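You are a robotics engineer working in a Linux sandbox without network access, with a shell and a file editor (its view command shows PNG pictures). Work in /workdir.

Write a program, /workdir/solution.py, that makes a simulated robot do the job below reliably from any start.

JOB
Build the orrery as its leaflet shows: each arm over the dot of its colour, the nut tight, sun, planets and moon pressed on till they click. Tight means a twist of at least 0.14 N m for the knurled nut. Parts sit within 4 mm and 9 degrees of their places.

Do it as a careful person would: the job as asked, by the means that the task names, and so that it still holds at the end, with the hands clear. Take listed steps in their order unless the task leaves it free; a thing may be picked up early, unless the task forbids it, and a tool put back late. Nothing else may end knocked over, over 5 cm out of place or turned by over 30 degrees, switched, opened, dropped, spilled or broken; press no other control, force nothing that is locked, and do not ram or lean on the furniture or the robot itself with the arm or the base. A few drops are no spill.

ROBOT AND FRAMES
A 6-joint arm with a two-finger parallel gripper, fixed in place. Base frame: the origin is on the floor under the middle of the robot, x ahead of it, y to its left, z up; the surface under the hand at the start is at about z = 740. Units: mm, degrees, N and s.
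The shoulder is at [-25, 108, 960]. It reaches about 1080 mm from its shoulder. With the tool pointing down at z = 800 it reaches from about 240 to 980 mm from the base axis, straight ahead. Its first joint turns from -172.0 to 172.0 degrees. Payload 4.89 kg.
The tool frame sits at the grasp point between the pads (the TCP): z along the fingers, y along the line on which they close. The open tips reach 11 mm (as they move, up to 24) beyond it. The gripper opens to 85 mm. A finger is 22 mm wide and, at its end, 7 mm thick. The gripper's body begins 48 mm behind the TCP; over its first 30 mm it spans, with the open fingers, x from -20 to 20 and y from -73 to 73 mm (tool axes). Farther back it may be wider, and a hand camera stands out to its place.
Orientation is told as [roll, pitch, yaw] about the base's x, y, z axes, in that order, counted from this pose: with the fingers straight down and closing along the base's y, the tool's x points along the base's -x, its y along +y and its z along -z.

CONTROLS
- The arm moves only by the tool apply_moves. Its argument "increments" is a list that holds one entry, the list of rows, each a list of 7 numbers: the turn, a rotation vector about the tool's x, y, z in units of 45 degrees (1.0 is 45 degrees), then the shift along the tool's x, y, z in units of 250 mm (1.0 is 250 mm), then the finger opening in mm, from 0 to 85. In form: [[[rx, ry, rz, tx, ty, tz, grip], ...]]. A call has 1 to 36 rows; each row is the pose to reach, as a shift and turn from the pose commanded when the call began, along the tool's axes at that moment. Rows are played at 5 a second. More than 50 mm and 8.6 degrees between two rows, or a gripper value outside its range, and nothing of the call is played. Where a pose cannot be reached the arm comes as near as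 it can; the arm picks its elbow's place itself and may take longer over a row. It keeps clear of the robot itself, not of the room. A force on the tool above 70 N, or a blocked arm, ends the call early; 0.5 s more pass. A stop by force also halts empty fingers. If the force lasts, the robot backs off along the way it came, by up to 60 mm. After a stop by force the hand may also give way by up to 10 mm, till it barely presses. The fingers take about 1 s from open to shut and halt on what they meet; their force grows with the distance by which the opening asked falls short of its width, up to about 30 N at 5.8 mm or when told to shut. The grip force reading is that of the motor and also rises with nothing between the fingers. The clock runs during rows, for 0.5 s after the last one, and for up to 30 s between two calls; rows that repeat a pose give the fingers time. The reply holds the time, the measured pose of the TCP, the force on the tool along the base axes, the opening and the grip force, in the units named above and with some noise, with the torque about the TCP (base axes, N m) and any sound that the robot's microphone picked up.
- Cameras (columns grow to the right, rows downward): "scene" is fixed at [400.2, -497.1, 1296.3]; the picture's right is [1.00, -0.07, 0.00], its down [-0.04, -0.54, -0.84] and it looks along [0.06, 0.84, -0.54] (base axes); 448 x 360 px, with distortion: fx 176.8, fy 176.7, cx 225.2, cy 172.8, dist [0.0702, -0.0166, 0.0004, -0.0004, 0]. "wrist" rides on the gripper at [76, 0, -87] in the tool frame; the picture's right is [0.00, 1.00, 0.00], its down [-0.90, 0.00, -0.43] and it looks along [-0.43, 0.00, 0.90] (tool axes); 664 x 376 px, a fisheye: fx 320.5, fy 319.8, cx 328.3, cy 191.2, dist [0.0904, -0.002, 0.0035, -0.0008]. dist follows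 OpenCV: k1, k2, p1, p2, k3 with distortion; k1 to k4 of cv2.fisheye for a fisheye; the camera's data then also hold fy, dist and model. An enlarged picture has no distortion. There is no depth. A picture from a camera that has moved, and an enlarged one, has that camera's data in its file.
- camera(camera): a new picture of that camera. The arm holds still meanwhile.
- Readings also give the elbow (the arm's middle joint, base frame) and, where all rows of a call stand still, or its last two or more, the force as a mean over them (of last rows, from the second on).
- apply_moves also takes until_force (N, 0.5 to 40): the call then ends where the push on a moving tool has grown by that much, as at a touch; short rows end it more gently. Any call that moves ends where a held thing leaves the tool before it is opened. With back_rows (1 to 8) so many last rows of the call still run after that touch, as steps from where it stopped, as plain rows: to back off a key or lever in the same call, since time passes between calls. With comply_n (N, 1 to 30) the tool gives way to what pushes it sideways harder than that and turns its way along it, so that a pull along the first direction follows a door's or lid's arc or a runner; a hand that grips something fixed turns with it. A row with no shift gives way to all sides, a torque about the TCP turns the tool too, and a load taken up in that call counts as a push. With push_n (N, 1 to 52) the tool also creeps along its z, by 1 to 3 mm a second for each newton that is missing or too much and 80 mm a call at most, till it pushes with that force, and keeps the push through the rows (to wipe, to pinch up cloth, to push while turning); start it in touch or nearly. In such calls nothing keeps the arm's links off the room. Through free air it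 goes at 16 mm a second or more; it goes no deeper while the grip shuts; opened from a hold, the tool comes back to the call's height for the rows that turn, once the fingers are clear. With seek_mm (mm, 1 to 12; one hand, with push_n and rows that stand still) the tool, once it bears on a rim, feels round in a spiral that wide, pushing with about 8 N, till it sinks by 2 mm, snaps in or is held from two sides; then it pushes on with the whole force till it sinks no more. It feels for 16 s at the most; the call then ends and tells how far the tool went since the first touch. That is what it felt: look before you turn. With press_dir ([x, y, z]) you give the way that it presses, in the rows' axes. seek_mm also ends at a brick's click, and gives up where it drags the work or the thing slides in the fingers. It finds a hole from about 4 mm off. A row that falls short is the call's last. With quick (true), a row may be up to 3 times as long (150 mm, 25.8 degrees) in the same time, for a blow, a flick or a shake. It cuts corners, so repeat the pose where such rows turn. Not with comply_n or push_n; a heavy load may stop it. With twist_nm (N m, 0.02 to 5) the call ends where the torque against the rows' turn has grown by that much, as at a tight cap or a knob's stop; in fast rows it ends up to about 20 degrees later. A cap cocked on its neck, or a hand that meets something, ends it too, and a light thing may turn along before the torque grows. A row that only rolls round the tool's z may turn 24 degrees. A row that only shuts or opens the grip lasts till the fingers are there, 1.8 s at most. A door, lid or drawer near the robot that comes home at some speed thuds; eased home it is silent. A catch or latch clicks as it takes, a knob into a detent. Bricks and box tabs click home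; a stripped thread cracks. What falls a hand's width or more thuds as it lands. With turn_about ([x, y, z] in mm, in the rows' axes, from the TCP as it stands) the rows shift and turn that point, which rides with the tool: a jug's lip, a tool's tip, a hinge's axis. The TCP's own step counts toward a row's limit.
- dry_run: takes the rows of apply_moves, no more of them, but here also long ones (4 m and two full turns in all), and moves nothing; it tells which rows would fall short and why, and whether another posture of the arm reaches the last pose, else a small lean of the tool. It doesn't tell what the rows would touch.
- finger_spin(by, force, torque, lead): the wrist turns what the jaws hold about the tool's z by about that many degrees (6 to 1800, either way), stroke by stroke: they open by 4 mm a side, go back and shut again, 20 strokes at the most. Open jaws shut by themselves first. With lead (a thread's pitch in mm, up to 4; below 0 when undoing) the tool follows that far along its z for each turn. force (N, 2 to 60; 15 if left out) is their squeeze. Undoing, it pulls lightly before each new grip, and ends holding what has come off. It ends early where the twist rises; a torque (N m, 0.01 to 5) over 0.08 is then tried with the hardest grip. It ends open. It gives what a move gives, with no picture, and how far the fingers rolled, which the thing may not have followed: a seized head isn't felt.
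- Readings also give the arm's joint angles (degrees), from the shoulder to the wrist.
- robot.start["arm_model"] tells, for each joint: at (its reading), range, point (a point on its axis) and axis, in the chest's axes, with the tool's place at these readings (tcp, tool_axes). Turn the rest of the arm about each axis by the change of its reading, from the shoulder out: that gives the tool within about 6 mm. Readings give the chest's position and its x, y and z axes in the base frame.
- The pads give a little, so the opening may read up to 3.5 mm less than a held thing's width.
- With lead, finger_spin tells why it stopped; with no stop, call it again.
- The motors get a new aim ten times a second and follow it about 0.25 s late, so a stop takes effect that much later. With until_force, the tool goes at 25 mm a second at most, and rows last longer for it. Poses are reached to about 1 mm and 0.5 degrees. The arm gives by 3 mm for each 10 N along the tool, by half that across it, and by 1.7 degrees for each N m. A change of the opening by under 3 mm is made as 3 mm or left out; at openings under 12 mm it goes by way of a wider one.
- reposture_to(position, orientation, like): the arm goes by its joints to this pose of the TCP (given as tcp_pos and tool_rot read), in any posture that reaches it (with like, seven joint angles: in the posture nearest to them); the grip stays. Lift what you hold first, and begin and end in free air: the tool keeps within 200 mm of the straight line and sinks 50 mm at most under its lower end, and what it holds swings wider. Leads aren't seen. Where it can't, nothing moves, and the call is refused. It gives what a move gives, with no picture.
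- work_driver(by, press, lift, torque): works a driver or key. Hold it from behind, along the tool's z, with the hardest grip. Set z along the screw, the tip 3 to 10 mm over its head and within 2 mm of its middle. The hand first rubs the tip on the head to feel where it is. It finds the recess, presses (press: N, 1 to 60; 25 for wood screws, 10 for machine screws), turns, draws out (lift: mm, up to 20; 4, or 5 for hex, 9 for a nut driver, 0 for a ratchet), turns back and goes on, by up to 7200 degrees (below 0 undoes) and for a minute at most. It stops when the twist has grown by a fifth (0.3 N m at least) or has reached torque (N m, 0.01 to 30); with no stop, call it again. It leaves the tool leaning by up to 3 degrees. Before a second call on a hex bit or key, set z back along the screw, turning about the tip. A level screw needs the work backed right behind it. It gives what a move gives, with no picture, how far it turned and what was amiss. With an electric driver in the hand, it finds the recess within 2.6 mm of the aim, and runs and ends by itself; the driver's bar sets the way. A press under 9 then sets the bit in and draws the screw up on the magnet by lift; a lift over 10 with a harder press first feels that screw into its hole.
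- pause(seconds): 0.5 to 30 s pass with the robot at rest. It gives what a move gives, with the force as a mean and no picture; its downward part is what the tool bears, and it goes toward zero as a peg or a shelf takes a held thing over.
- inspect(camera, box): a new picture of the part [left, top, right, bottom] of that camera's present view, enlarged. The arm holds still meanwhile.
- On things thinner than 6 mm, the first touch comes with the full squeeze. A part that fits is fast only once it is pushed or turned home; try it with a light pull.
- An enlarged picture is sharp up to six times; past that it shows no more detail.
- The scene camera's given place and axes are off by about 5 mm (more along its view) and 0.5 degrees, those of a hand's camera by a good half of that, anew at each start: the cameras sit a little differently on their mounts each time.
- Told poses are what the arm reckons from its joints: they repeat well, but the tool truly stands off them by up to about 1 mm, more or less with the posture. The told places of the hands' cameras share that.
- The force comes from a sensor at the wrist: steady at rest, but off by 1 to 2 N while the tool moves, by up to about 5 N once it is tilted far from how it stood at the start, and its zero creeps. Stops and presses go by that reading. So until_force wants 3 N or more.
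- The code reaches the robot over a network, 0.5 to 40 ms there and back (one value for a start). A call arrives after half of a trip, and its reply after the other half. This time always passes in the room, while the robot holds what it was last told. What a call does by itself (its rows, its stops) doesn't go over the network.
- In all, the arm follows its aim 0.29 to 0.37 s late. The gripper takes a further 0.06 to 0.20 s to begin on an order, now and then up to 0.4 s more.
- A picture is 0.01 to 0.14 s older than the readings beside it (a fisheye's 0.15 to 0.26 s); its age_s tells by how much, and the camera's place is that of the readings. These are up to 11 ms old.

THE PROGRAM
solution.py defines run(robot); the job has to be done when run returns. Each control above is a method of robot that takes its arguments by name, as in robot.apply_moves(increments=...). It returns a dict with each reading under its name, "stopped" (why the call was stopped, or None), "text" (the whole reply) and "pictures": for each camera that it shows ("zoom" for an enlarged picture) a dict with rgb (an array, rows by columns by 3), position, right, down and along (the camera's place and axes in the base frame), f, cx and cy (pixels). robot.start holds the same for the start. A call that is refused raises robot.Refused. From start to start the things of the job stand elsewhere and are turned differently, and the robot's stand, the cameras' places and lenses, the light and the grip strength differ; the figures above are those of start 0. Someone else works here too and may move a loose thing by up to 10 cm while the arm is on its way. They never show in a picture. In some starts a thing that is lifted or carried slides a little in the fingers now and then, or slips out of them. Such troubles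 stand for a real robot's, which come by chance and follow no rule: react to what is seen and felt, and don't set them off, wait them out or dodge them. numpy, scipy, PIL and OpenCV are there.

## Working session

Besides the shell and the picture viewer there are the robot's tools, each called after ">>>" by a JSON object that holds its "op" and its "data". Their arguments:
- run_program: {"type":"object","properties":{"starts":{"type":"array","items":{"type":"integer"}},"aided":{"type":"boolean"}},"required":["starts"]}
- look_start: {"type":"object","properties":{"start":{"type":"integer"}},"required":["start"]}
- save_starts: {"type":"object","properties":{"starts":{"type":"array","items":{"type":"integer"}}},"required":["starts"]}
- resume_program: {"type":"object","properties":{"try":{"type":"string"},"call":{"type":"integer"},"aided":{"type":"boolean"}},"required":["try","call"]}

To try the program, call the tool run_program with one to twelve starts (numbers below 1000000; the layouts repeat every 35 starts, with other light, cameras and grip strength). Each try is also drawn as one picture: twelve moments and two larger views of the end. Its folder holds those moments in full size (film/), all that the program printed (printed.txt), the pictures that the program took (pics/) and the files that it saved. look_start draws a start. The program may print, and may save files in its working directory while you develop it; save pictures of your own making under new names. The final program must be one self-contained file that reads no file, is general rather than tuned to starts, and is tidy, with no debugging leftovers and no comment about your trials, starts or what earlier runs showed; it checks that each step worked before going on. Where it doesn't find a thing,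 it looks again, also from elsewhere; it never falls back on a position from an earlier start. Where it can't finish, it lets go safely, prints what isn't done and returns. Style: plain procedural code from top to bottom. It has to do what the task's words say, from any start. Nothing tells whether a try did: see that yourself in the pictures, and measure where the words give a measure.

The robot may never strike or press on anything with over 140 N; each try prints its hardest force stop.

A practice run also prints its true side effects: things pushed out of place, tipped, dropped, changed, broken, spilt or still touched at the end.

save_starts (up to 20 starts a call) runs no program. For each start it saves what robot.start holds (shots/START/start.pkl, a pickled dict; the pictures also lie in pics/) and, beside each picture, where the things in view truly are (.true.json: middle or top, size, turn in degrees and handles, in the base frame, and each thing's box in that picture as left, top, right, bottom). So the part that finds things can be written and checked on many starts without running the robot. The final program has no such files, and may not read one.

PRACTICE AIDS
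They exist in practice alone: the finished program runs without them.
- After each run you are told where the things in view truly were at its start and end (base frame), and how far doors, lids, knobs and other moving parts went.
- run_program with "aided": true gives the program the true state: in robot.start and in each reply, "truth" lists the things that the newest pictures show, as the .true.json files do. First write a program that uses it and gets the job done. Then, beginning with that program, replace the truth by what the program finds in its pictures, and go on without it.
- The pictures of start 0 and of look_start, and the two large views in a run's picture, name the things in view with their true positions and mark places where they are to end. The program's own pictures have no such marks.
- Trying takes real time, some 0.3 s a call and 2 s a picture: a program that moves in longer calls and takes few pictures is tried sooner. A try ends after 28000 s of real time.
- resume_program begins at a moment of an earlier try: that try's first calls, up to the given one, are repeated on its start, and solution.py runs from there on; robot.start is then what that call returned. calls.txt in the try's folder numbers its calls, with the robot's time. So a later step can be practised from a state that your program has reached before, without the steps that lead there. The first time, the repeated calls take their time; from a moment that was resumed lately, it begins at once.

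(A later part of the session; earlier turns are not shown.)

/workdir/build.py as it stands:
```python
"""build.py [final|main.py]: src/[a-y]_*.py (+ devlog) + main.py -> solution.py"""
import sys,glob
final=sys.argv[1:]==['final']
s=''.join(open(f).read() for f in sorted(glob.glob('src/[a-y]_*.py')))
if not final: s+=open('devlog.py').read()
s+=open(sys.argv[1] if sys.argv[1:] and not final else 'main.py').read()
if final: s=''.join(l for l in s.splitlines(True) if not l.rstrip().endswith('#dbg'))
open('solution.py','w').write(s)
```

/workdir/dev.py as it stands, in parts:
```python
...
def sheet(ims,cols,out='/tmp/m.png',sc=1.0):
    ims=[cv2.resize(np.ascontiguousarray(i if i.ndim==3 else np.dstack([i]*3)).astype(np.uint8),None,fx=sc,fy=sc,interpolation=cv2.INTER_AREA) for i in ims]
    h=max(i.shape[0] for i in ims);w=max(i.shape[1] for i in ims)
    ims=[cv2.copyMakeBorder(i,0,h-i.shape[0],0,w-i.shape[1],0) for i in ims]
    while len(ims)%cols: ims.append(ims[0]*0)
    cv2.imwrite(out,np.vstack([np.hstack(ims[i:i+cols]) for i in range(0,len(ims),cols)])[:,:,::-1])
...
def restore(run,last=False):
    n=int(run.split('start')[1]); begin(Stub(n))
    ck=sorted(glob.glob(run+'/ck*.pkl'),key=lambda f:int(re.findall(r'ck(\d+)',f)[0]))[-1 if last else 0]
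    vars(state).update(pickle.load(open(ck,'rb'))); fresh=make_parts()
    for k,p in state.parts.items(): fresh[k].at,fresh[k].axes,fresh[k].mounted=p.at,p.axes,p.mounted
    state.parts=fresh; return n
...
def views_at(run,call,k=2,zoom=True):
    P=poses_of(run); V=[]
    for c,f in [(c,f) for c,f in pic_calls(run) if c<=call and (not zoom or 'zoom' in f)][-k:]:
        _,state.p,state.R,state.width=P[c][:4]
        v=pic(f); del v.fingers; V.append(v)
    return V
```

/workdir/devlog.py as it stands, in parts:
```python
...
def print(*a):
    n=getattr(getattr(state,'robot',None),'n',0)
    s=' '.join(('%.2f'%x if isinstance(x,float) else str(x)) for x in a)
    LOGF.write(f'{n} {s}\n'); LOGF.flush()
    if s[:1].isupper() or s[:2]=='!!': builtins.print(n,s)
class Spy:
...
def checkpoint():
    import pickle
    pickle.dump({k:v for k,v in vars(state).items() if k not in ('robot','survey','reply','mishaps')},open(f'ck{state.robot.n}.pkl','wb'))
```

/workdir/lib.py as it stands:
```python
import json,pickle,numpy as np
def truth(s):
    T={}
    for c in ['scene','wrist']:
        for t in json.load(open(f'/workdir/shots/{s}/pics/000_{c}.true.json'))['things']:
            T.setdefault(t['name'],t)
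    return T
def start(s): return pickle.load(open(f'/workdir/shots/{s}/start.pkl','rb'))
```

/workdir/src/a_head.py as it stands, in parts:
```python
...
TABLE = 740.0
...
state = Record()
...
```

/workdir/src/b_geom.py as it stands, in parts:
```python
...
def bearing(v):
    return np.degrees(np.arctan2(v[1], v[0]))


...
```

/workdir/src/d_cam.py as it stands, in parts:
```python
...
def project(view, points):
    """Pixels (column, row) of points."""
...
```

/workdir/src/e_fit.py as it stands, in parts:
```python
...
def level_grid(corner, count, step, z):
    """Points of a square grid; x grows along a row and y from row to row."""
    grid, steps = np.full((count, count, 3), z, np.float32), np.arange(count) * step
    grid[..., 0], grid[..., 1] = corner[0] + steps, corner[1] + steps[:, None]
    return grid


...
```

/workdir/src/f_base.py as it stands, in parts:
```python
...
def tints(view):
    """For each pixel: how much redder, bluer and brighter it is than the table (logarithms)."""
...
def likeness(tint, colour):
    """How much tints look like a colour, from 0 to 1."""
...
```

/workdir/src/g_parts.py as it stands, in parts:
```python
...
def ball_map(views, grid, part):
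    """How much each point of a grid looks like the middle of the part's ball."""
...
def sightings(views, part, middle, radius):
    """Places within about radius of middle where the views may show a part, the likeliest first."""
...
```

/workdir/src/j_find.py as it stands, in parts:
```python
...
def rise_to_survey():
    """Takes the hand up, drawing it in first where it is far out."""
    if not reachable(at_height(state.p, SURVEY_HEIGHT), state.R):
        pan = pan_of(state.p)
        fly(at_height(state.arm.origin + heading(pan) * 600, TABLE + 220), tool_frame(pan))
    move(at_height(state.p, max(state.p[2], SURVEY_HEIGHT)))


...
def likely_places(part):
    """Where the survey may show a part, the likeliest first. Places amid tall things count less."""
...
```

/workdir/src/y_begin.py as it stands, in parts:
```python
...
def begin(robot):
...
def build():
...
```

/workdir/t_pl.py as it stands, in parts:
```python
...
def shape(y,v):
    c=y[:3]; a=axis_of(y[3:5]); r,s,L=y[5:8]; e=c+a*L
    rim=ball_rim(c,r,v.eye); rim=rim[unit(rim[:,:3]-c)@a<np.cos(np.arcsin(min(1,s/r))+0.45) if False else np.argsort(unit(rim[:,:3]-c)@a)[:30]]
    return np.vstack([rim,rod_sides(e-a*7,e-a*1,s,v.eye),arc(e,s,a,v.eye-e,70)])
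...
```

View /tmp/m.png

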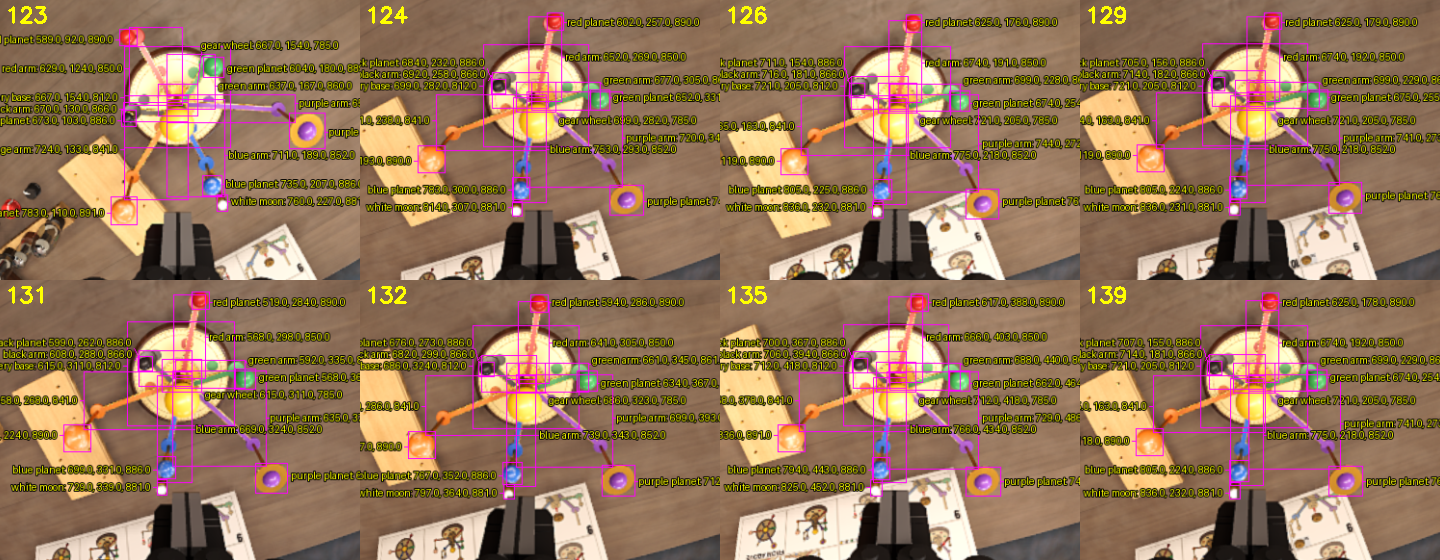

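```bash
cd /workdir && cat > m_prep.py <<'E'
class Done(BaseException): pass
def mount_ring(part): raise Done()
_survey, _approach, _look_for = survey, approach, look_for
def survey():
    _survey(); checkpoint()
def approach(p, R, leeway=2.5):
    print('approach', p, 'yaw %.0f lean %.0f' % (bearing(R[:, 1]) - 90, np.degrees(np.arcsin(R[2, 0]))))
    with open('moves.pkl', 'ab') as f: pickle.dump((state.robot.n, state.aim, (p, R), state.grip), f)
    _approach(p, R, leeway)
def look_for(part, at, axes):
    print('look for', part.name, at)
    return _look_for(part, at, axes)
def run(robot):
    begin(Spy(robot))
    try: build()
    except Done: pass
    rise_to_survey()
E
python build.py m_prep.py; grep -n "def sightings" -B75 -A45 src/g_parts.py | cut -d- -f2- | cut -d: -f2- | head -0; sed -n '/^def pin_place/,$p' src/g_parts.py
```

```text
def pin_place(part):
    """The top of the pin that takes a sphere."""
    if part.name == "sun":
        return at_height(state.base, THREAD_TOP)
    colour, out = ("blue", MOON_POST) if part.name == "moon" else (part.colour, ARMS[part.colour][0])
    return at_height(state.base, PIN_TOP) + heading(state.base[2] + state.dots[colour]) * out


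def top_outline(part):
    """The edges of a ring's upper face, in its own axes."""
    top = UP * part.height
    if part.kind == "nut":
        return np.vstack([circle(top, 12.5), circle(top, 3.3, count=24)])
    return np.vstack([circle(top, HUB_RADIUS), hexagon(top, HOLE_FLATS)])


def bar_outline(part):
    return np.vstack([line([17, side, BAR_HEIGHT], [part.reach - 13, side, BAR_HEIGHT], 10) for side in (-4, 4)])


def sphere_outline(part, at, axis, eye):
    """The ball's rim (48 points), then the edges of the sleeve and of the planet's ring, as seen from eye."""
    end = at - axis * part.stem
    mouth = np.vstack([circle(end, part.sleeve, axis, 20), circle(end, part.sleeve - 4, axis, 8)])
    if (eye - end) @ axis > 0:
        mouth[:, 6] = (mouth[:, :3] - end) @ (eye - end) > 0
        mouth[20:, 6] = 0
    outline = np.vstack([ball_rim(at, part.radius, eye), mouth,
                         rod_sides(end + axis * 0.7, end + axis * 8, part.sleeve, eye)])
    if part.brim:
        face = axis * np.sign((eye - at) @ axis) * 0.8
        crossing = eye + (outline[:, :3] - eye) * (((at - eye) @ axis) / ((outline[:, :3] - eye) @ axis))[:, None]
        outline[((outline[:, :3] - at) @ face < 0) & (length(crossing - at) < part.brim + 0.5), 6] = 0
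        outline = np.vstack([outline, circle(at + face, part.brim, axis, 48)])
    sight = outline[48:, :3] - eye
    behind = (length(np.cross(unit(sight), at - eye)) < part.radius + 0.4) & (length(sight) > length(at - eye))
    outline[48:][behind, 6] = 0
    return outline


def part_outline(part, at, axes, eye):
    if part.kind == "sphere":
        return sphere_outline(part, at, axes[:, 2], eye)
    return placed(top_outline(part), at, axes)


def fit_part(views, part, at, axes, doubt, reaches=(1.5, 0.9, 0.5, 0.35), frame=np.eye(3), outline=part_outline):
    """Fits a part's pose to pictures. doubt is for three shifts and three turns in the given frame."""
    def pose(x):
        return at + frame @ x[:3], Rotation.from_rotvec(frame @ x[3:], degrees=True).as_matrix() @ axes

    x, quality = fit_outline(views, lambda x, view: outline(part, *pose(x), view.eye), np.zeros(6), reaches,
                             np.array(doubt))
    return *pose(x), quality


def sleeve_foot(part, at, tilt):
    """The height of the lowest point of a sphere's sleeve."""
    return at[2] - part.stem * np.cos(np.radians(tilt)) - part.sleeve * np.sin(np.radians(tilt))


def fit_sphere(views, part, at):
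    """The pose of a sphere whose ball is near at, and how well the views bear it out."""
    def evidence(at, axes):
        foot = sleeve_foot(part, at, angle_between(axes[:, :, 2], UP)) - TABLE
        total = 10 * np.minimum(foot + 1.5, 0) - 1.5 * np.clip(foot, 0, 4)
        for view in views:
            outlines = np.array([sphere_outline(part, at, one[:, 2], view.eye)[48:] for one in axes])
            total += (edge_score(view, outlines, view.focal[0] / 600) - 0.25) * outlines[..., 6].sum(-1)
            sleeves = at - axes[:, None, :, 2] * (part.radius + np.array([3.0, 5.0, 7.0]))[:, None]
            brass = likeness(sample(tints(view), project(view, sleeves)), "brass").mean(1)
            total += (brass - 0.5) * outlines[:, 28:44, 6].sum(-1) / 2
        return total

    def rim(x, view):
        return ball_rim(x, part.radius, view.eye)

    rises, reach = np.arange(max(TABLE + part.radius - 1 - at[2], -26), 27, 2.0), max(part.radius, 7.0)
    centres = [fit_anywhere(views, rim, at, rises, reach)[0]]
    standing = centres[0]
    if part.brim:
        centres.append(fit_outline(views, rim, at, (3.5, 2.0, 1.0, 0.5), 10.0)[0])
        standing = fit_anywhere(views, lambda x, view: sphere_outline(part, x, UP, view.eye), at, rises, 7.0)[0]
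    lying = np.array([turn(UP, yaw) @ turn([0, 1, 0], tilt)
                      for tilt in (45, 58, 68, 77, 86, 97, 109, 128, 148, 162, 175)
                      for yaw in range(0, 360, 6 if tilt < 120 else 15)])
    fits = [fit_part(views, part, standing, np.eye(3), [3, 3, 3, 0.01, 0.01, 0.01])]
    fits += [fit_part(views, part, centre, lying[i], [2, 2, 2, 4, 4, 6], (1.0, 0.6, 0.35))
             for centre in centres for i in np.argsort(-evidence(centre, lying))[:4]]
    merits = [evidence(at, axes[None])[0] + 60 * quality + 6 * (i == 0) for i, (at, axes, quality) in enumerate(fits)]
    return fits[int(np.argmax(merits))]


def fit_ring(views, part, at, yaw):
    """The pose of a ring that lies flat near at, and how well the views bear it out."""
    def outline_of(x, view):
        bar = [bar_outline(part)] if part.kind == "arm" else []
        return placed(np.vstack([top_outline(part)] + bar), x[:3], turn(UP, x[3]))

    at = at + best_shift(views[:1], lambda _: placed(top_outline(part)[:40], at, np.eye(3)), 2.5)[0]
    if part.kind == "gear":
        yaw = max(np.arange(0.0, 60.0, 3.0),
                  key=lambda angle: sum(edge_score(view, outline_of([*at, angle], view)) for view in views))
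    x, quality = fit_outline(views, outline_of, [*at, yaw], (1.5, 0.9, 0.5, 0.35), np.array([4, 4, 1.0, 5]))
    return x[:3], turn(UP, x[3]), quality


def arm_direction(views, part, at):
    """The bearing at which the views show this arm's bar leaving a hub at this place, and how clearly."""
    shape = np.vstack([bar_outline(part), circle([part.reach, 0, BAR_HEIGHT], FOOT_RADIUS, count=14)])
    yaws = np.arange(0.0, 360.0, 1.0)
    outlines = np.array([placed(shape, at, turn(UP, yaw)) for yaw in yaws])
    scores = np.array([edge_score(view, outlines, max(1.5, view.focal[0] / 350)) for view in views])
    scores = np.sort(scores, 0)[-3:].mean(0)
    yaw = yaws[scores.argmax()]
    painted = np.vstack([line([20, 0, BAR_HEIGHT], [part.reach - 15, 0, BAR_HEIGHT], 12),
                         circle([part.reach, 0, BAR_HEIGHT], 7.5, count=8)])
    paint = tints_at(views, placed(painted, at, turn(UP, yaw))[:, :3])
    costs = colour_costs(paint) if len(paint) else np.full(6, 9.0)
    return yaw, scores.max() * (list(ARMS)[costs.argmin()] == part.colour)


def look_alikes(part):
    """Places on other parts and on the dial that could be taken for this part."""
    places = []
    for other in state.parts.values():
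        if other is not part and other.at is not None and other.kind != "sphere":
            spots = [0] + (other.posts if other.kind == "arm" else [])
            places += [other.at + other.axes[:, 0] * out for out in spots
                       if part.kind != "sphere" or other.kind == "arm"]
    if part.kind == "sphere" and part.colour in state.dots:
        places.append(dot_place(part.colour))
    if part.kind != "sphere" or part.name == "sun":
        places.append(at_height(state.base, DIAL))
    return np.array([place[:2] for place in places] + [[1e6, 1e6]])


def dot_place(colour):
    return at_height(state.base, DIAL) + heading(state.base[2] + state.dots[colour]) * DOT_CIRCLE


def ball_map(views, grid, part):
    """How much each point of a grid looks like the middle of the part's ball."""
    step = length(grid[0, 1] - grid[0, 0])
    half = int((1.25 * part.radius + 5) / step)
    out = length(np.mgrid[-half:half + 1, -half:half + 1].T) * step
    inner, outer = out < part.radius - 1, (out > 1.25 * part.radius + 1) & (out < half * step)
    kernel = (inner / inner.sum() - 1.3 * outer / outer.sum()).astype(np.float32)
    total, count = np.zeros((2, *grid.shape[:2]), np.float32)
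    for window, like, free in from_above(views, lambda view: likeness(tints(view), part.colour), grid):
        free = cv2.erode(free, disc(0.7 * part.radius / step))
        total[window] += free * cv2.filter2D(like, -1, kernel)
        count[window] += free
    return total / (count + 0.3)


def sightings(views, part, middle, radius):
    """Places within about radius of middle where the views may show a part, the likeliest first."""
    def grid_at(z, step):
        return level_grid(middle[:2] - radius, int(2 * radius / step), step, z)

    found = []
    if part.kind == "sphere":
        for z in [middle[2]] if middle[2] > HEX_TOP else TABLE + 0.9 * part.radius + np.array([0, 11, 23]):
            grid = grid_at(z, 1.0 if radius < 200 else 2.0)
            found += [(at, score, 0.0) for at, score in peaks(ball_map(views, grid, part), grid, 8, 0.2)]
    else:
        outer, inner = {"gear": (26.0, 6.5), "arm": (HUB_RADIUS, 6.5), "nut": (12.7, 3.3)}[part.kind]
        on_dial = [level_grid(state.base[:2] - 85, 170, 1.0, DIAL + part.height)] if part.fell else []
        for grid in [grid_at(TABLE + part.height, 1.0)] + on_dial:
            scores = outline_maps(views, grid, [circle(np.zeros(3), r, count=64) for r in (outer, inner)])
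            scores = np.sqrt(np.maximum(scores, 0.02).prod(0))
            for at, score in peaks(scores, grid, 14, 0.17):
                at = at - UP * part.height
                yaw, clear = arm_direction(views, part, at) if part.kind == "arm" else (0.0, 1.0)
                found += [(at, score * clear, yaw)] * bool(clear > 0.25)
    taken, best = look_alikes(part), []
    for at, score, yaw in sorted(found, key=lambda sighting: -sighting[1]):
        if length(taken - at[:2]).min() > 11 or at[2] > HEX_TOP:
            best.append(Record(at=at, yaw=yaw, score=score))
            taken = np.vstack([taken, at[:2]])
    return best
```

>>> {"op": "run_program", "data": {"starts": [126,132]}}

```text
start 126: the program ran to its end; ended at 1697 s after 747 calls; force stops 0; side effects: cdl leaflet was pushed out of place; picture: runs/056_start126/film.png
truly, at the start (base frame, mm): orrery base middle [721.0, 205.0, 812.0], turned -45.0 degrees; gear wheel middle [813.0, 292.0, 745.0], turned -136.0 degrees; purple arm middle [582.0, 315.0, 786.0], turned 38.0 degrees; orange arm middle [492.0, 202.0, 780.0], turned -65.0 degrees; red arm middle [505.0, 484.0, 774.0], turned 83.0 degrees; blue arm middle [620.0, 502.0, 768.0], turned -49.0 degrees; green arm middle [720.0, 365.0, 762.0], turned -44.0 degrees; black arm middle [643.0, 293.0, 756.0], turned -139.0 degrees; purple planet middle [645.0, 41.0, 755.0], turned -36.0 degrees; orange planet middle [827.0, -65.0, 753.0], turned -75.0 degrees; blue planet middle [1003.0, 134.0, 761.0], turned -139.0 degrees; white moon middle [861.0, 136.0, 746.0], turned -136.0 degrees; green planet middle [746.0, 35.0, 748.0], turned -158.0 degrees; black planet middle [956.0, 142.0, 758.0], turned 14.0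 degrees; knurled nut middle [747.0, -25.0, 746.0], turned 53.0 degrees; yellow sun middle [889.0, 197.0, 756.0], turned -81.0 degrees
truly, at the end (base frame, mm): orrery base middle [721.0, 205.0, 812.0], turned -45.0 degrees; gear wheel middle [813.0, 292.0, 745.0], turned -136.0 degrees; purple arm middle [582.0, 315.0, 786.0], turned 38.0 degrees; orange arm middle [492.0, 202.0, 780.0], turned -65.0 degrees; red arm middle [505.0, 484.0, 774.0], turned 83.0 degrees; blue arm middle [620.0, 502.0, 768.0], turned -49.0 degrees; green arm middle [720.0, 365.0, 762.0], turned -44.0 degrees; black arm middle [643.0, 293.0, 756.0], turned -139.0 degrees; purple planet middle [645.0, 41.0, 755.0], turned -36.0 degrees; orange planet middle [804.0, -23.0, 759.0], turned 124.0 degrees; blue planet middle [780.0, -83.0, 755.0], turned 114.0 degrees; white moon middle [517.0, 60.0, 751.0], turned 140.0 degrees; green planet middle [589.0, 85.0, 754.0], turned 162.0 degrees; black planet middle [577.0, 24.0, 752.0], turned 159.0 degrees; knurled nut middle [747.0, -25.0, 746.0], turned 53.0 degrees; yellow sun middle [686.0, -12.0, 762.0], turned -161.0 degrees
119 Red planet: it is hemmed in, so others go first.
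123 Blue planet: it is hemmed in, so others go first.
150 Moon: the moon is no longer in the fingers.
273 Black planet: the black planet is not to be seen.
436 Black planet: there is no way to take the black planet for mounting.
516 Black planet: the black planet is not to be seen.
574 Black planet: the black planet is not to be seen.
634 Black planet: the black planet is not to be seen.

start 132: the program ran to its end; ended at 726 s after 295 calls; force stops 0; side effects: none; picture: runs/056_start132/film.png
truly, at the start (base frame, mm): orrery base middle [686.0, 324.0, 812.0], turned -39.0 degrees; gear wheel middle [992.0, 117.0, 745.0], turned 30.0 degrees; purple arm middle [423.0, 248.0, 786.0], turned -64.0 degrees; orange arm middle [477.0, 509.0, 780.0], turned 36.0 degrees; red arm middle [457.0, 616.0, 774.0], turned 8.0 degrees; blue arm middle [479.0, 431.0, 768.0], turned 45.0 degrees; green arm middle [745.0, 490.0, 762.0], turned -39.0 degrees; black arm middle [600.0, 474.0, 756.0], turned 112.0 degrees; purple planet middle [728.0, 98.0, 755.0], turned 7.0 degrees; orange planet middle [762.0, 36.0, 752.0], turned 101.0 degrees; red planet middle [823.0, 195.0, 759.0], turned -17.0 degrees; blue planet middle [633.0, 202.0, 749.0], turned 177.0 degrees; white moon middle [489.0, 283.0, 746.0], turned 112.0 degrees; black planet middle [937.0, 182.0, 758.0], turned -127.0 degrees; knurled nut middle [825.0, 398.0, 746.0], turned 98.0 degrees; yellow sun middle [742.0, 233.0, 756.0], turned -133.0 degrees
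truly, at the end (base frame, mm): orrery base middle [686.0, 324.0, 812.0], turned -39.0 degrees; gear wheel middle [992.0, 117.0, 745.0], turned 30.0 degrees; purple arm middle [423.0, 248.0, 786.0], turned -64.0 degrees; orange arm middle [477.0, 509.0, 780.0], turned 36.0 degrees; red arm middle [457.0, 616.0, 774.0], turned 8.0 degrees; blue arm middle [479.0, 431.0, 768.0], turned 45.0 degrees; green arm middle [663.0, 544.0, 762.0], turned -39.0 degrees; black arm middle [600.0, 474.0, 756.0], turned 112.0 degrees; purple planet middle [728.0, 98.0, 755.0], turned 7.0 degrees; orange planet middle [722.0, 34.0, 759.0], turned 141.0 degrees; red planet middle [615.0, 106.0, 753.0], turned 162.0 degrees; blue planet middle [614.0, 168.0, 755.0], turned 16.0 degrees; white moon middle [495.0, 275.0, 751.0], turned 91.0 degrees; green planet middle [554.0, 191.0, 754.0], turned 157.0 degrees; black planet middle [638.0, 45.0, 752.0], turned 136.0 degrees; knurled nut middle [519.0, 371.0, 746.0], turned 97.0 degrees
105 Red planet: it is hemmed in, so others go first.
178 Black planet: it is hemmed in, so others go first.
```

```bash
cd /workdir && cp /tmp/final_055.py solution.py; d=$(ls -d runs/*_start126 | tail -1); echo $d; grep -n -i -E "black planet|!!" $d/log.txt | cut -c1-150 | head -90
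```

```text
runs/056_start126
10:44 survey black planet [ 981.5 -190.6  757.3]
135:170 look for black planet [ 981.5 -190.6  757.3]
138:174 see black planet 0.37 [ 987.9 -199.3  762.6] 45.36
139:174 see black planet 0.31 [ 980.9 -197.3  771.6] 43.22
140:174 see black planet not there [ 981.5 -190.6  757.3]
145:182 look for black planet [ 997.5 -198.6  757.3]
148:187 see black planet 0.30 [ 995.  -198.4  755.7] 47.49
149:187 see black planet not there [ 997.5 -198.6  757.3]
150:187 look for black planet [ 892.5 -101.6  746.3]
153:191 see black planet 0.33 [ 890.3 -101.5  751.5] 95.32
154:191 see black planet not there [ 892.5 -101.6  746.3]
155:191 look for black planet [ 981.5 -190.6  757.3]
158:195 see black planet 0.25 [1003.5 -234.6  767.9] 57.28
159:195 see black planet 0.34 [ 988.9 -194.3  761.6] 47.96
160:195 see black planet not there [ 981.5 -190.6  757.3]
161:195 look for black planet [1113.5 -154.6  746.3]
164:200 see black planet 0.41 [1064.6 -151.5  752.1] 58.38
165:200 see black planet 0.42 [1127.9 -178.3  785.5] 78.47
166:200 see black planet not there [1113.5 -154.6  746.3]
167:200 look for black planet [1099.5 -156.6  769.3]
170:204 see black planet 0.33 [1140.6 -114.5  767. ] 47.29
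171:204 see black planet 0.33 [1051.  -173.8  752.3] 67.94
172:204 see black planet not there [1099.5 -156.6  769.3]
173:204 look for black planet [ 349.5 -104.6  757.3]
176:209 see black planet not there [ 349.5 -104.6  757.3]
177:209 look for black planet [1039.5 -276.6  757.3]
180:213 see black planet 0.18 [1016.  -267.7  759.5] 47.42
181:213 see black planet not there [1039.5 -276.6  757.3]
190:245 survey black planet [1089.5 -180.6  769.3]
198:246 look for black planet [1089.5 -180.6  769.3]
201:250 see black planet 0.23 [1134.1 -205.5  777. ] 48.07
202:250 see black planet 0.41 [1134.1 -168.2  777.9] 84.62
203:250 see black planet not there [1089.5 -180.6  769.3]
204:250 look for black planet [ 981.5 -188.6  757.3]
207:254 see black planet 0.34 [ 986.9 -198.7  763.9] 47.66
208:254 see black planet 0.35 [ 988.6 -199.2  761.7] 45.06
209:254 see black planet not there [ 981.5 -188.6  757.3]
210:254 look for black planet [1071.5 -178.6  746.3]
213:260 see black planet 0.47 [1050.8 -149.   769.3] 75.67
214:260 see black planet 0.42 [1057.  -160.9  762.9] 57.66
215:260 see black planet not there [1071.5 -178.6  746.3]
216:260 look for black planet [1059.5 -174.6  769.3]
219:264 see black planet 0.33 [1050.6 -143.   784.1] 44.51
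220:264 see black planet 0.42 [1043.6 -149.6  792. ] 48.24
221:264 see black planet not there [1059.5 -174.6  769.3]
222:264 look for black planet [731.5 783.4 757.3]
225:268 see black planet not there [731.5 783.4 757.3]
226:268 look for black planet [893.5 -98.6 746.3]
229:273 see black planet 0.31 [ 890.  -101.   751.8] 96.28
230:273 see black planet not there [893.5 -98.6 746.3]
231:273 Black planet: the black planet is not to be seen.
338:412 survey black planet [483.5 747.4 757.3]
346:413 look for black planet [483.5 747.4 757.3]
350:418 see black planet 0.25 [504.3 744.2 746.2] 86.89
351:418 see black planet 0.20 [472.4 747.6 769.4] 0.00
352:418 see black planet not there [483.5 747.4 757.3]
353:418 look for black planet [ 337.5 -120.6  746.3]
356:424 see black planet 0.10 [345.6 -68.6 761.3] 42.37
357:424 see black planet 0.08 [ 332.6 -161.8  749.5] 76.01
358:424 see black planet not there [ 337.5 -120.6  746.3]
359:424 look for black planet [375.5 -34.6 769.3]
362:428 see black planet 0.22 [391.9 -87.6 782.4] 46.35
363:428 see black planet not there [375.5 -34.6 769.3]
364:428 look for black planet [621.5 293.4 769.3]
367:432 see black planet 0.39 [618.2 277.3 748.8] 162.14
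368:432 see black planet not there [621.5 293.4 769.3]
369:432 look for black planet [1057.5 -178.6  769.3]
372:436 see black planet 0.60 [1024.  -160.6  795.5] 55.28
373:436 ready? black planet lying 1000.0 121.6
374:436 Black planet: there is no way to take the black planet for mounting.
375:436 look for black planet [1024.  -160.6  795.5]
378:440 see black planet 0.33 [1053.8 -142.9  781.6] 49.85
379:440 see black planet 0.20 [1048.5 -101.5  750.8] 70.11
380:440 see black planet not there [1024.  -160.6  795.5]
385:448 look for black planet [ 997.  -198.6  757.3]
388:452 see black planet 0.26 [ 995.4 -198.   755.8] 46.48
389:452 see black planet 0.22 [1018.3 -194.5  784.2] 77.05
390:452 see black planet not there [ 997.  -198.6  757.3]
391:452 look for black planet [1099.  -330.6  757.3]
394:457 see black planet not there [1099.  -330.6  757.3]
403:489 survey black planet [ 981.5 -190.6  757.3]
411:490 look for black planet [ 981.5 -190.6  757.3]
414:494 see black planet 0.35 [ 989.3 -199.7  761.5] 46.02
415:494 see black planet 0.31 [ 988.6 -199.4  762.5] 48.32
416:494 see black planet not there [ 981.5 -190.6  757.3]
417:494 look for black planet [1113.5 -156.6  746.3]
420:499 see black planet 0.28 [1096.3 -196.9  765.5] 45.33
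421:499 see black planet 0.36 [1157.8 -186.2  772.2] 61.56
422:499 see black planet not there [1113.5 -156.6  746.3]
423:499 look for black planet [1099.5 -158.6  769.3]
```

```bash
cd /workdir && grep -n -E "def (tints|likeness|log_colours|from_above|peaks|has_room|brass_spots)\b" src/*.py; python - <<'E'
import re,glob
src=''.join(open(f).read() for f in sorted(glob.glob('src/[a-y]_*.py')))
for n in 'log_colours tints likeness from_above peaks has_room brass_spots'.split():
    print(re.search(r'^def %s\(.*?(?=^\S)'%n,src,re.S|re.M).group(0).rstrip()+'\n')
print(re.findall(r'^[A-Z_]+ = \{.*?\}\n',src,re.S|re.M)[2:])
E
sed -n '423,$p' runs/056_start126/log.txt | grep -E "look for black|survey black|!!|Black|see black planet 0.[6-9]" | cut -c1-100; ls runs/056_start126/*.pkl
```

```text
src/e_fit.py:180:def from_above(views, image_of, grid):
src/e_fit.py:222:def peaks(scores, grid, count, least):
src/f_base.py:8:def log_colours(view):
src/f_base.py:13:def tints(view):
src/f_base.py:23:def likeness(tint, colour):
src/g_qfallen.py:106:def brass_spots(views, part, middle, radius):
src/g_qfallen.py:177:def has_room(part, at, axes):
def log_colours(view):
    logs = np.log(cv2.GaussianBlur(view.rgb.astype(np.float32), (0, 0), 0.8) + 6)
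    return np.dstack([logs[..., 0] - logs[..., 1], logs[..., 2] - logs[..., 1], logs.mean(-1)])

def tints(view):
    """For each pixel: how much redder, bluer and brighter it is than the table (logarithms)."""
    if not hasattr(view, "tint"):
        view.tint = log_colours(view) - state.wood
        wood = (length(view.tint[..., :2]) < 0.05) & (np.abs(view.tint[..., 2]) < 0.6)
        if wood.mean() > 0.12:
            view.tint[..., 2] -= np.median(view.tint[wood, 2])
    return view.tint

def likeness(tint, colour):
    """How much tints look like a colour, from 0 to 1."""
    off = tint[..., :2] - WHITE_TINT
    if colour in ("black", "white"):
        shade = -0.35 - tint[..., 2] if colour == "black" else tint[..., 2] - 0.3
        return (np.clip(shade / 0.25, 0, 1) * np.clip((0.42 - length(off)) / 0.12, 0, 1)).astype(np.float32)
    hue, spread, least = HUES[colour]
    wrong = np.abs(wrapped(np.degrees(np.arctan2(off[..., 1], off[..., 0])) - hue))
    return (np.clip((length(off) - least) / 0.15, 0, 1) * np.clip((spread - wrong) / 8, 0, 1)).astype(np.float32)

def from_above(views, image_of, grid):
    """For each view: the window of a level grid that it covers, image_of(view) laid out there, and what is shown."""
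    for view in views:
        x, y, width, height = 8 * np.array(cv2.boundingRect(np.uint8(in_picture(view, project(view, grid[::8, ::8])))))
        if width:
            window = np.s_[max(y - 12, 0):y + height + 4, max(x - 12, 0):x + width + 4]
            pixels, image = grid_pixels(view, grid[window]), image_of(view)
            blur = 0.45 * length(grid[0, 1] - grid[0, 0]) * view.focal[0] / (view.eye[2] - grid[0, 0, 2])
            if blur > 1:
                image = cv2.GaussianBlur(image, (0, 0), blur)
            free = cv2.remap(1 - finger_mask(view), pixels, None, cv2.INTER_NEAREST).astype(np.float32)
            yield window, cv2.remap(image, pixels, None, cv2.INTER_LINEAR, borderMode=cv2.BORDER_REPLICATE), free

def peaks(scores, grid, count, least):
    """The best points of a map, with their scores."""
    rows, columns = np.nonzero((scores >= cv2.dilate(scores, disc(7))) & (scores > least))
    best = np.argsort(-scores[rows, columns])[:count]
    return [(grid[rows[i], columns[i]].astype(float), scores[rows[i], columns[i]]) for i in best]

def has_room(part, at, axes):
    """Whether a part in this pose stays out of the table and the base."""
    points = cloud(part, at, axes)
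    out = length(points[:, :2] - state.base[:2])
    return (np.select([out < 18, out < BASE_RADIUS - 10], [SEAT, DIAL], TABLE) - points[:, 2]).max() < 4.5

def brass_spots(views, part, middle, radius):
    """Places away from other parts where the views show a patch of brass as large as the gear or nut."""
    if part.kind not in ("gear", "nut") or not part.fell:
        return []
    grid = level_grid(middle[:2] - radius, int(radius), 2.0, TABLE + 11)
    found = peaks(ball_map(views, grid, Record(colour="brass", radius=0.4 * part.width)), grid, 25, 0.2)
    others = [other for other in state.parts.values() if other is not part and other.at is not None]
    known = np.vstack([BASE_SHAPE + at_height(state.base, 0)] + [cloud(one, one.at, one.axes) for one in others])
    return [at for at, _ in found if length(known[:, :2] - at[:2]).min() > 5][:5]

['HUES = {"red": (-10, 20, 0.5), "purple": (52, 30, 0.22), "blue": (128, 32, 0.18), "green": (-140, 27, 0.28),\n        "orange": (-51, 15, 0.6), "yellow": (-84, 15, 0.65), "brass": (-72, 32, 0.45)}\n']
499 look for black planet [1099.5 -158.6  769.3]
503 look for black planet [ 351.5 -100.6  757.3]
507 look for black planet [1045.5 -280.6  746.3]
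512 look for black planet [379.5 -10.6 769.3]
516 Black planet: the black planet is not to be seen.
547 survey black arm [661.5 309.4 740. ]
547 survey black planet [1069.5 -180.6  746.3]
548 look for black planet [1069.5 -180.6  746.3]
554 look for black planet [ 981.5 -188.6  757.3]
558 look for black planet [891.5 -98.6 746.3]
562 look for black planet [1067.5 -164.6  746.3]
566 look for black planet [739.5 783.4 746.3]
570 look for black planet [723.5 783.4 769.3]
574 Black planet: the black planet is not to be seen.
605 survey black arm [661.5 309.4 740. ]
605 survey black planet [503.5 783.4 769.3]
606 look for black planet [503.5 783.4 769.3]
611 look for black planet [ 343.5 -120.6  769.3]
616 look for black planet [619.5 295.4 769.3]
620 look for black planet [1055.5 -180.6  769.3]
624 look for black planet [723.5 783.4 769.3]
628 look for black planet [971.5 549.4 746.3]
634 Black planet: the black planet is not to be seen.
665 survey black arm [661.5 309.4 740. ]
665 survey black planet [ 981.5 -190.6  757.3]
666 look for black planet [ 981.5 -190.6  757.3]
670 look for black planet [1113.5 -158.6  746.3]
675 look for black planet [1099.5 -158.6  769.3]
679 look for black planet [1077.5 -170.6  746.3]
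683 look for black planet [959.5 137.4 757.3]
687 see black planet 0.84 [957.3 137.  758.1] 82.52
696 look for black planet [577.8  24.7 746. ]
700 see black planet 0.69 [577.8  24.9 745.5] 83.11
710 look for black planet [577.8  25.5 756.1]
714 see black planet 0.84 [577.   24.6 755.6] 0.00
runs/056_start126/ck246.pkl
runs/056_start126/ck413.pkl
runs/056_start126/ck45.pkl
runs/056_start126/ck490.pkl
runs/056_start126/ck548.pkl
runs/056_start126/ck606.pkl
runs/056_start126/ck666.pkl
runs/056_start126/moves.pkl
runs/056_start126/poses.pkl
```

```bash
cd /workdir && cat > t_black.py <<'E'
import dev; from dev import *
run='runs/056_start126'; restore(run); state.flight,state.barred=[],[]
V=views_at(run,44,10); state.survey=V; part=state.parts['black planet']
at=np.array([956,142,759.])
ims=[];lk=[]
for v in V:
    u=project(v,at[None])[0].astype(int)
    if 0<u[0]<v.rgb.shape[1] and 0<u[1]<v.rgb.shape[0]:
        def crop(im): return cv2.resize(cv2.getRectSubPix(im,(70,70),(float(u[0]),float(u[1]))),(280,280),interpolation=cv2.INTER_NEAREST)
        ims.append(crop(v.rgb)); lk.append(crop((likeness(tints(v),'black')*255).astype(np.uint8)))
sheet(ims+lk,len(ims))
for s in sightings(V,part,state.base,580): print(s.at,round(s.score,2))
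print()
for z in TABLE+6.3+np.array([0,11,23]):
    g=level_grid(at[:2]-20,20,2.0,z); m=ball_map(V,g,part); print(z,m.max(),g.reshape(-1,3)[m.argmax()])
print([(s.at.round(),round(s.score,2)) for s in likely_places(part)])
E
python t_black.py
```

```text
[1129.49 -218.59  769.3 ] 0.47
[ 981.49 -190.59  757.3 ] 0.44
[1145.49 -222.59  746.3 ] 0.44
[1113.49 -154.59  746.3 ] 0.41
[1099.49 -156.59  769.3 ] 0.41
[ 349.49 -104.59  757.3 ] 0.38
[1039.49 -276.59  757.3 ] 0.33
[1157.49 -224.59  757.3 ] 0.32
[1069.49 -166.59  769.3 ] 0.3
[379.49 -16.59 769.3 ] 0.28
[1067.49 -180.59  746.3 ] 0.28
[731.49 783.41 757.3 ] 0.27

746.3 0.16232884 [962.  138.  746.3]
757.3 0.2655081 [958.  138.  757.3]
769.3 0.16393532 [956.  136.  769.3]
[(array([ 981., -191.,  757.]), np.float32(0.44)), (array([1113., -155.,  746.]), np.float32(0.41)), (array([1099., -157.,  769.]), np.float32(0.41)), (array([ 349., -105.,  757.]), np.float32(0.38)), (array([1039., -277.,  757.]), np.float32(0.33)), (array([1069., -167.,  769.]), np.float32(0.3)), (array([379., -17., 769.]), np.float32(0.28)), (array([1067., -181.,  746.]), np.float32(0.28)), (array([731., 783., 757.]), np.float32(0.27))]
```

View /tmp/m.png

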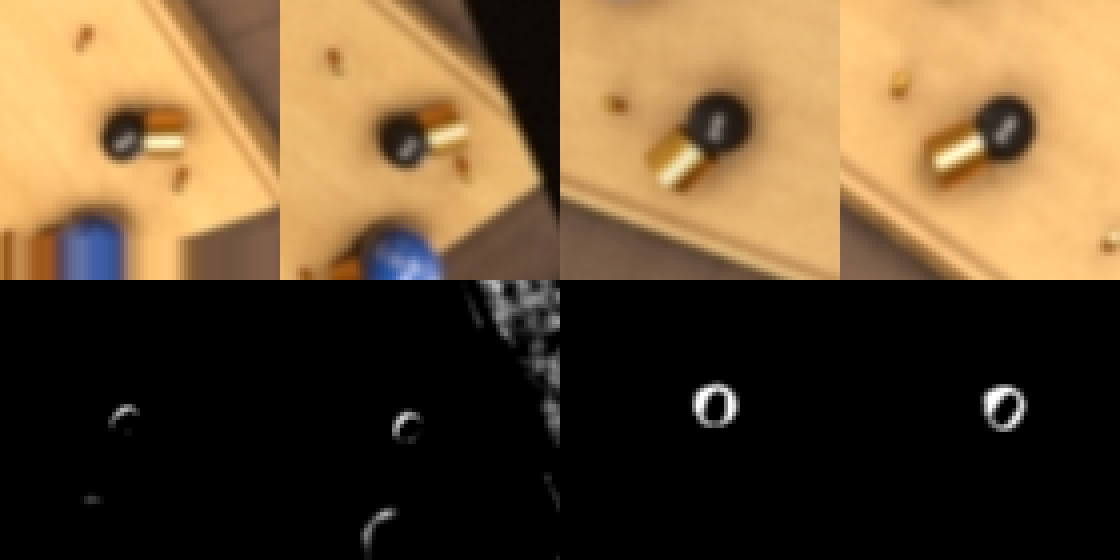

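```bash
cd /workdir && ls src && wc -l src/*.py && cat src/f_base.py
```

```text
a_head.py
b_geom.py
c_arm.py
d_cam.py
e_fit.py
f_base.py
g_parts.py
g_qfallen.py
h_map.py
i_move.py
j_find.py
k_grip.py
l_mount.py
y_begin.py
    40 src/a_head.py
    47 src/b_geom.py
   133 src/c_arm.py
    95 src/d_cam.py
   228 src/e_fit.py
   106 src/f_base.py
   253 src/g_parts.py
   212 src/g_qfallen.py
   140 src/h_map.py
    94 src/i_move.py
   240 src/j_find.py
   255 src/k_grip.py
   315 src/l_mount.py
    64 src/y_begin.py
  2222 total
# ---------------------------------------------------------------- colours

HUES = {"red": (-10, 20, 0.5), "purple": (52, 30, 0.22), "blue": (128, 32, 0.18), "green": (-140, 27, 0.28),
        "orange": (-51, 15, 0.6), "yellow": (-84, 15, 0.65), "brass": (-72, 32, 0.45)}
WHITE_TINT, BLACK_TINT = np.array([-0.25, 0.2]), np.array([-0.1, 0.12])


def log_colours(view):
    logs = np.log(cv2.GaussianBlur(view.rgb.astype(np.float32), (0, 0), 0.8) + 6)
    return np.dstack([logs[..., 0] - logs[..., 1], logs[..., 2] - logs[..., 1], logs.mean(-1)])


def tints(view):
    """For each pixel: how much redder, bluer and brighter it is than the table (logarithms)."""
    if not hasattr(view, "tint"):
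        view.tint = log_colours(view) - state.wood
        wood = (length(view.tint[..., :2]) < 0.05) & (np.abs(view.tint[..., 2]) < 0.6)
        if wood.mean() > 0.12:
            view.tint[..., 2] -= np.median(view.tint[wood, 2])
    return view.tint


def likeness(tint, colour):
    """How much tints look like a colour, from 0 to 1."""
    off = tint[..., :2] - WHITE_TINT
    if colour in ("black", "white"):
        shade = -0.35 - tint[..., 2] if colour == "black" else tint[..., 2] - 0.3
        return (np.clip(shade / 0.25, 0, 1) * np.clip((0.42 - length(off)) / 0.12, 0, 1)).astype(np.float32)
    hue, spread, least = HUES[colour]
    wrong = np.abs(wrapped(np.degrees(np.arctan2(off[..., 1], off[..., 0])) - hue))
    return (np.clip((length(off) - least) / 0.15, 0, 1) * np.clip((spread - wrong) / 8, 0, 1)).astype(np.float32)


def tints_at(views, points):
    """The tints of points in all views that show them."""
    return np.vstack([sample(tints(view), pixels)[shown(view, pixels)]
                      for view in views for pixels in [project(view, points)]])


def colour_costs(samples):
    """For each colour of the arms, how badly it fits tints of which glare may have paled many."""
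    off = samples[:, :2] - WHITE_TINT
    vivid = np.median(off[length(off) >= np.median(length(off))], 0)
    costs = {colour: abs(wrapped(bearing(vivid) - hue)) / 25 + 4 * max(0.0, 1.4 * least - length(vivid))
             for colour, (hue, _, least) in HUES.items()}
    return np.array([costs.get(colour, 3.5 * length(np.median(samples[:, :2], 0) - BLACK_TINT)) for colour in ARMS])


# ---------------------------------------------------------------- the base and the camera's mount

def dial_outline(place, view=None):
    """The six dots of a dial at place = (x, y, yaw). A fourth number raises the dial by so much."""
    middle = at_height(place, DIAL + sum(place[3:]))
    return np.vstack([circle(middle + heading(place[2] + 60 * k) * DOT_CIRCLE, DOT_RADIUS, count=24) for k in range(6)])


def fit_dial(view, place, reach):
    shift, _ = best_shift([view], lambda _: dial_outline(place), reach, 1.0)
    return fit_outline([view], dial_outline, [*(place[:2] + shift[:2]), *place[2:]], (2.5, 1.5, 1.0, 0.6), doubt=10.0)


def spot_dial(view, middle, radius):
    """The place of the dial within radius of middle, if the view shows it."""
    grid = level_grid(middle[:2] - radius, int(radius / 0.75), 1.5, DIAL)
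    yaws = np.arange(0.0, 60.0, 4.0)
    maps = outline_maps([view], grid, [dial_outline([0, 0, yaw]) for yaw in yaws])
    for point, _ in peaks(maps.max(0), grid, 3, 0.15):
        column, row = ((point - grid[0, 0])[:2] / 1.5).round().astype(int)
        place, quality = fit_dial(view, np.r_[point[:2], yaws[maps[:, row, column].argmax()]], 2)
        if quality > 0.55:
            return place
    return None


def dot_costs(views, place):
    """For each dot of a dial, how badly each colour fits it, in the views in which the column does not hide it."""
    costs, rises = [], np.arange(0, THREAD_TOP - DIAL, 4.0)
    for dot in at_height(place, DIAL) + heading(place[2] + 60 * np.arange(6)) * DOT_CIRCLE:
        sights = [dot + np.outer(rises, (view.eye - dot) / (view.eye - dot)[2]) for view in views]
        clear = [view for view, sight in zip(views, sights) if length(sight[:, :2] - place[:2]).min() > 14]
        samples = tints_at(clear, circle(dot, 5.0, count=12)[:, :3]) if clear else []
        costs.append(np.minimum(colour_costs(samples), 4.0) if len(samples) else np.zeros(6))
    return costs


def read_dots(views, place):
    """The bearing of each colour's dot, counted from the dial's yaw."""
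    return {list(ARMS)[colour]: 60.0 * k for k, colour in zip(*linear_sum_assignment(dot_costs(views, place)))}


def fit_mount(views, places):
    """How the camera sits on its mount, from views of the dial from several sides."""
    found = [find_edges(view, dial_outline(place), 0.6) for view, place in zip(views, places)]

    def gaps(x):
        outline = dial_outline(x[:3])[:, :3]
        for view in views:
            remount(view, x[3:])
        off = [((project(view, outline) - edges.pixels) * edges.normals).sum(1) * edges.scale * edges.weight
               for view, edges in zip(views, found)]
        return np.concatenate(off + [x[3:6] / 30, x[6:] / 3])

    fit = least_squares(gaps, np.r_[places[-1][:3], state.mount], loss="soft_l1", f_scale=0.2)
    return fit.x[:3], fit.x[3:], np.sqrt(np.mean(gaps(fit.x) ** 2))
```

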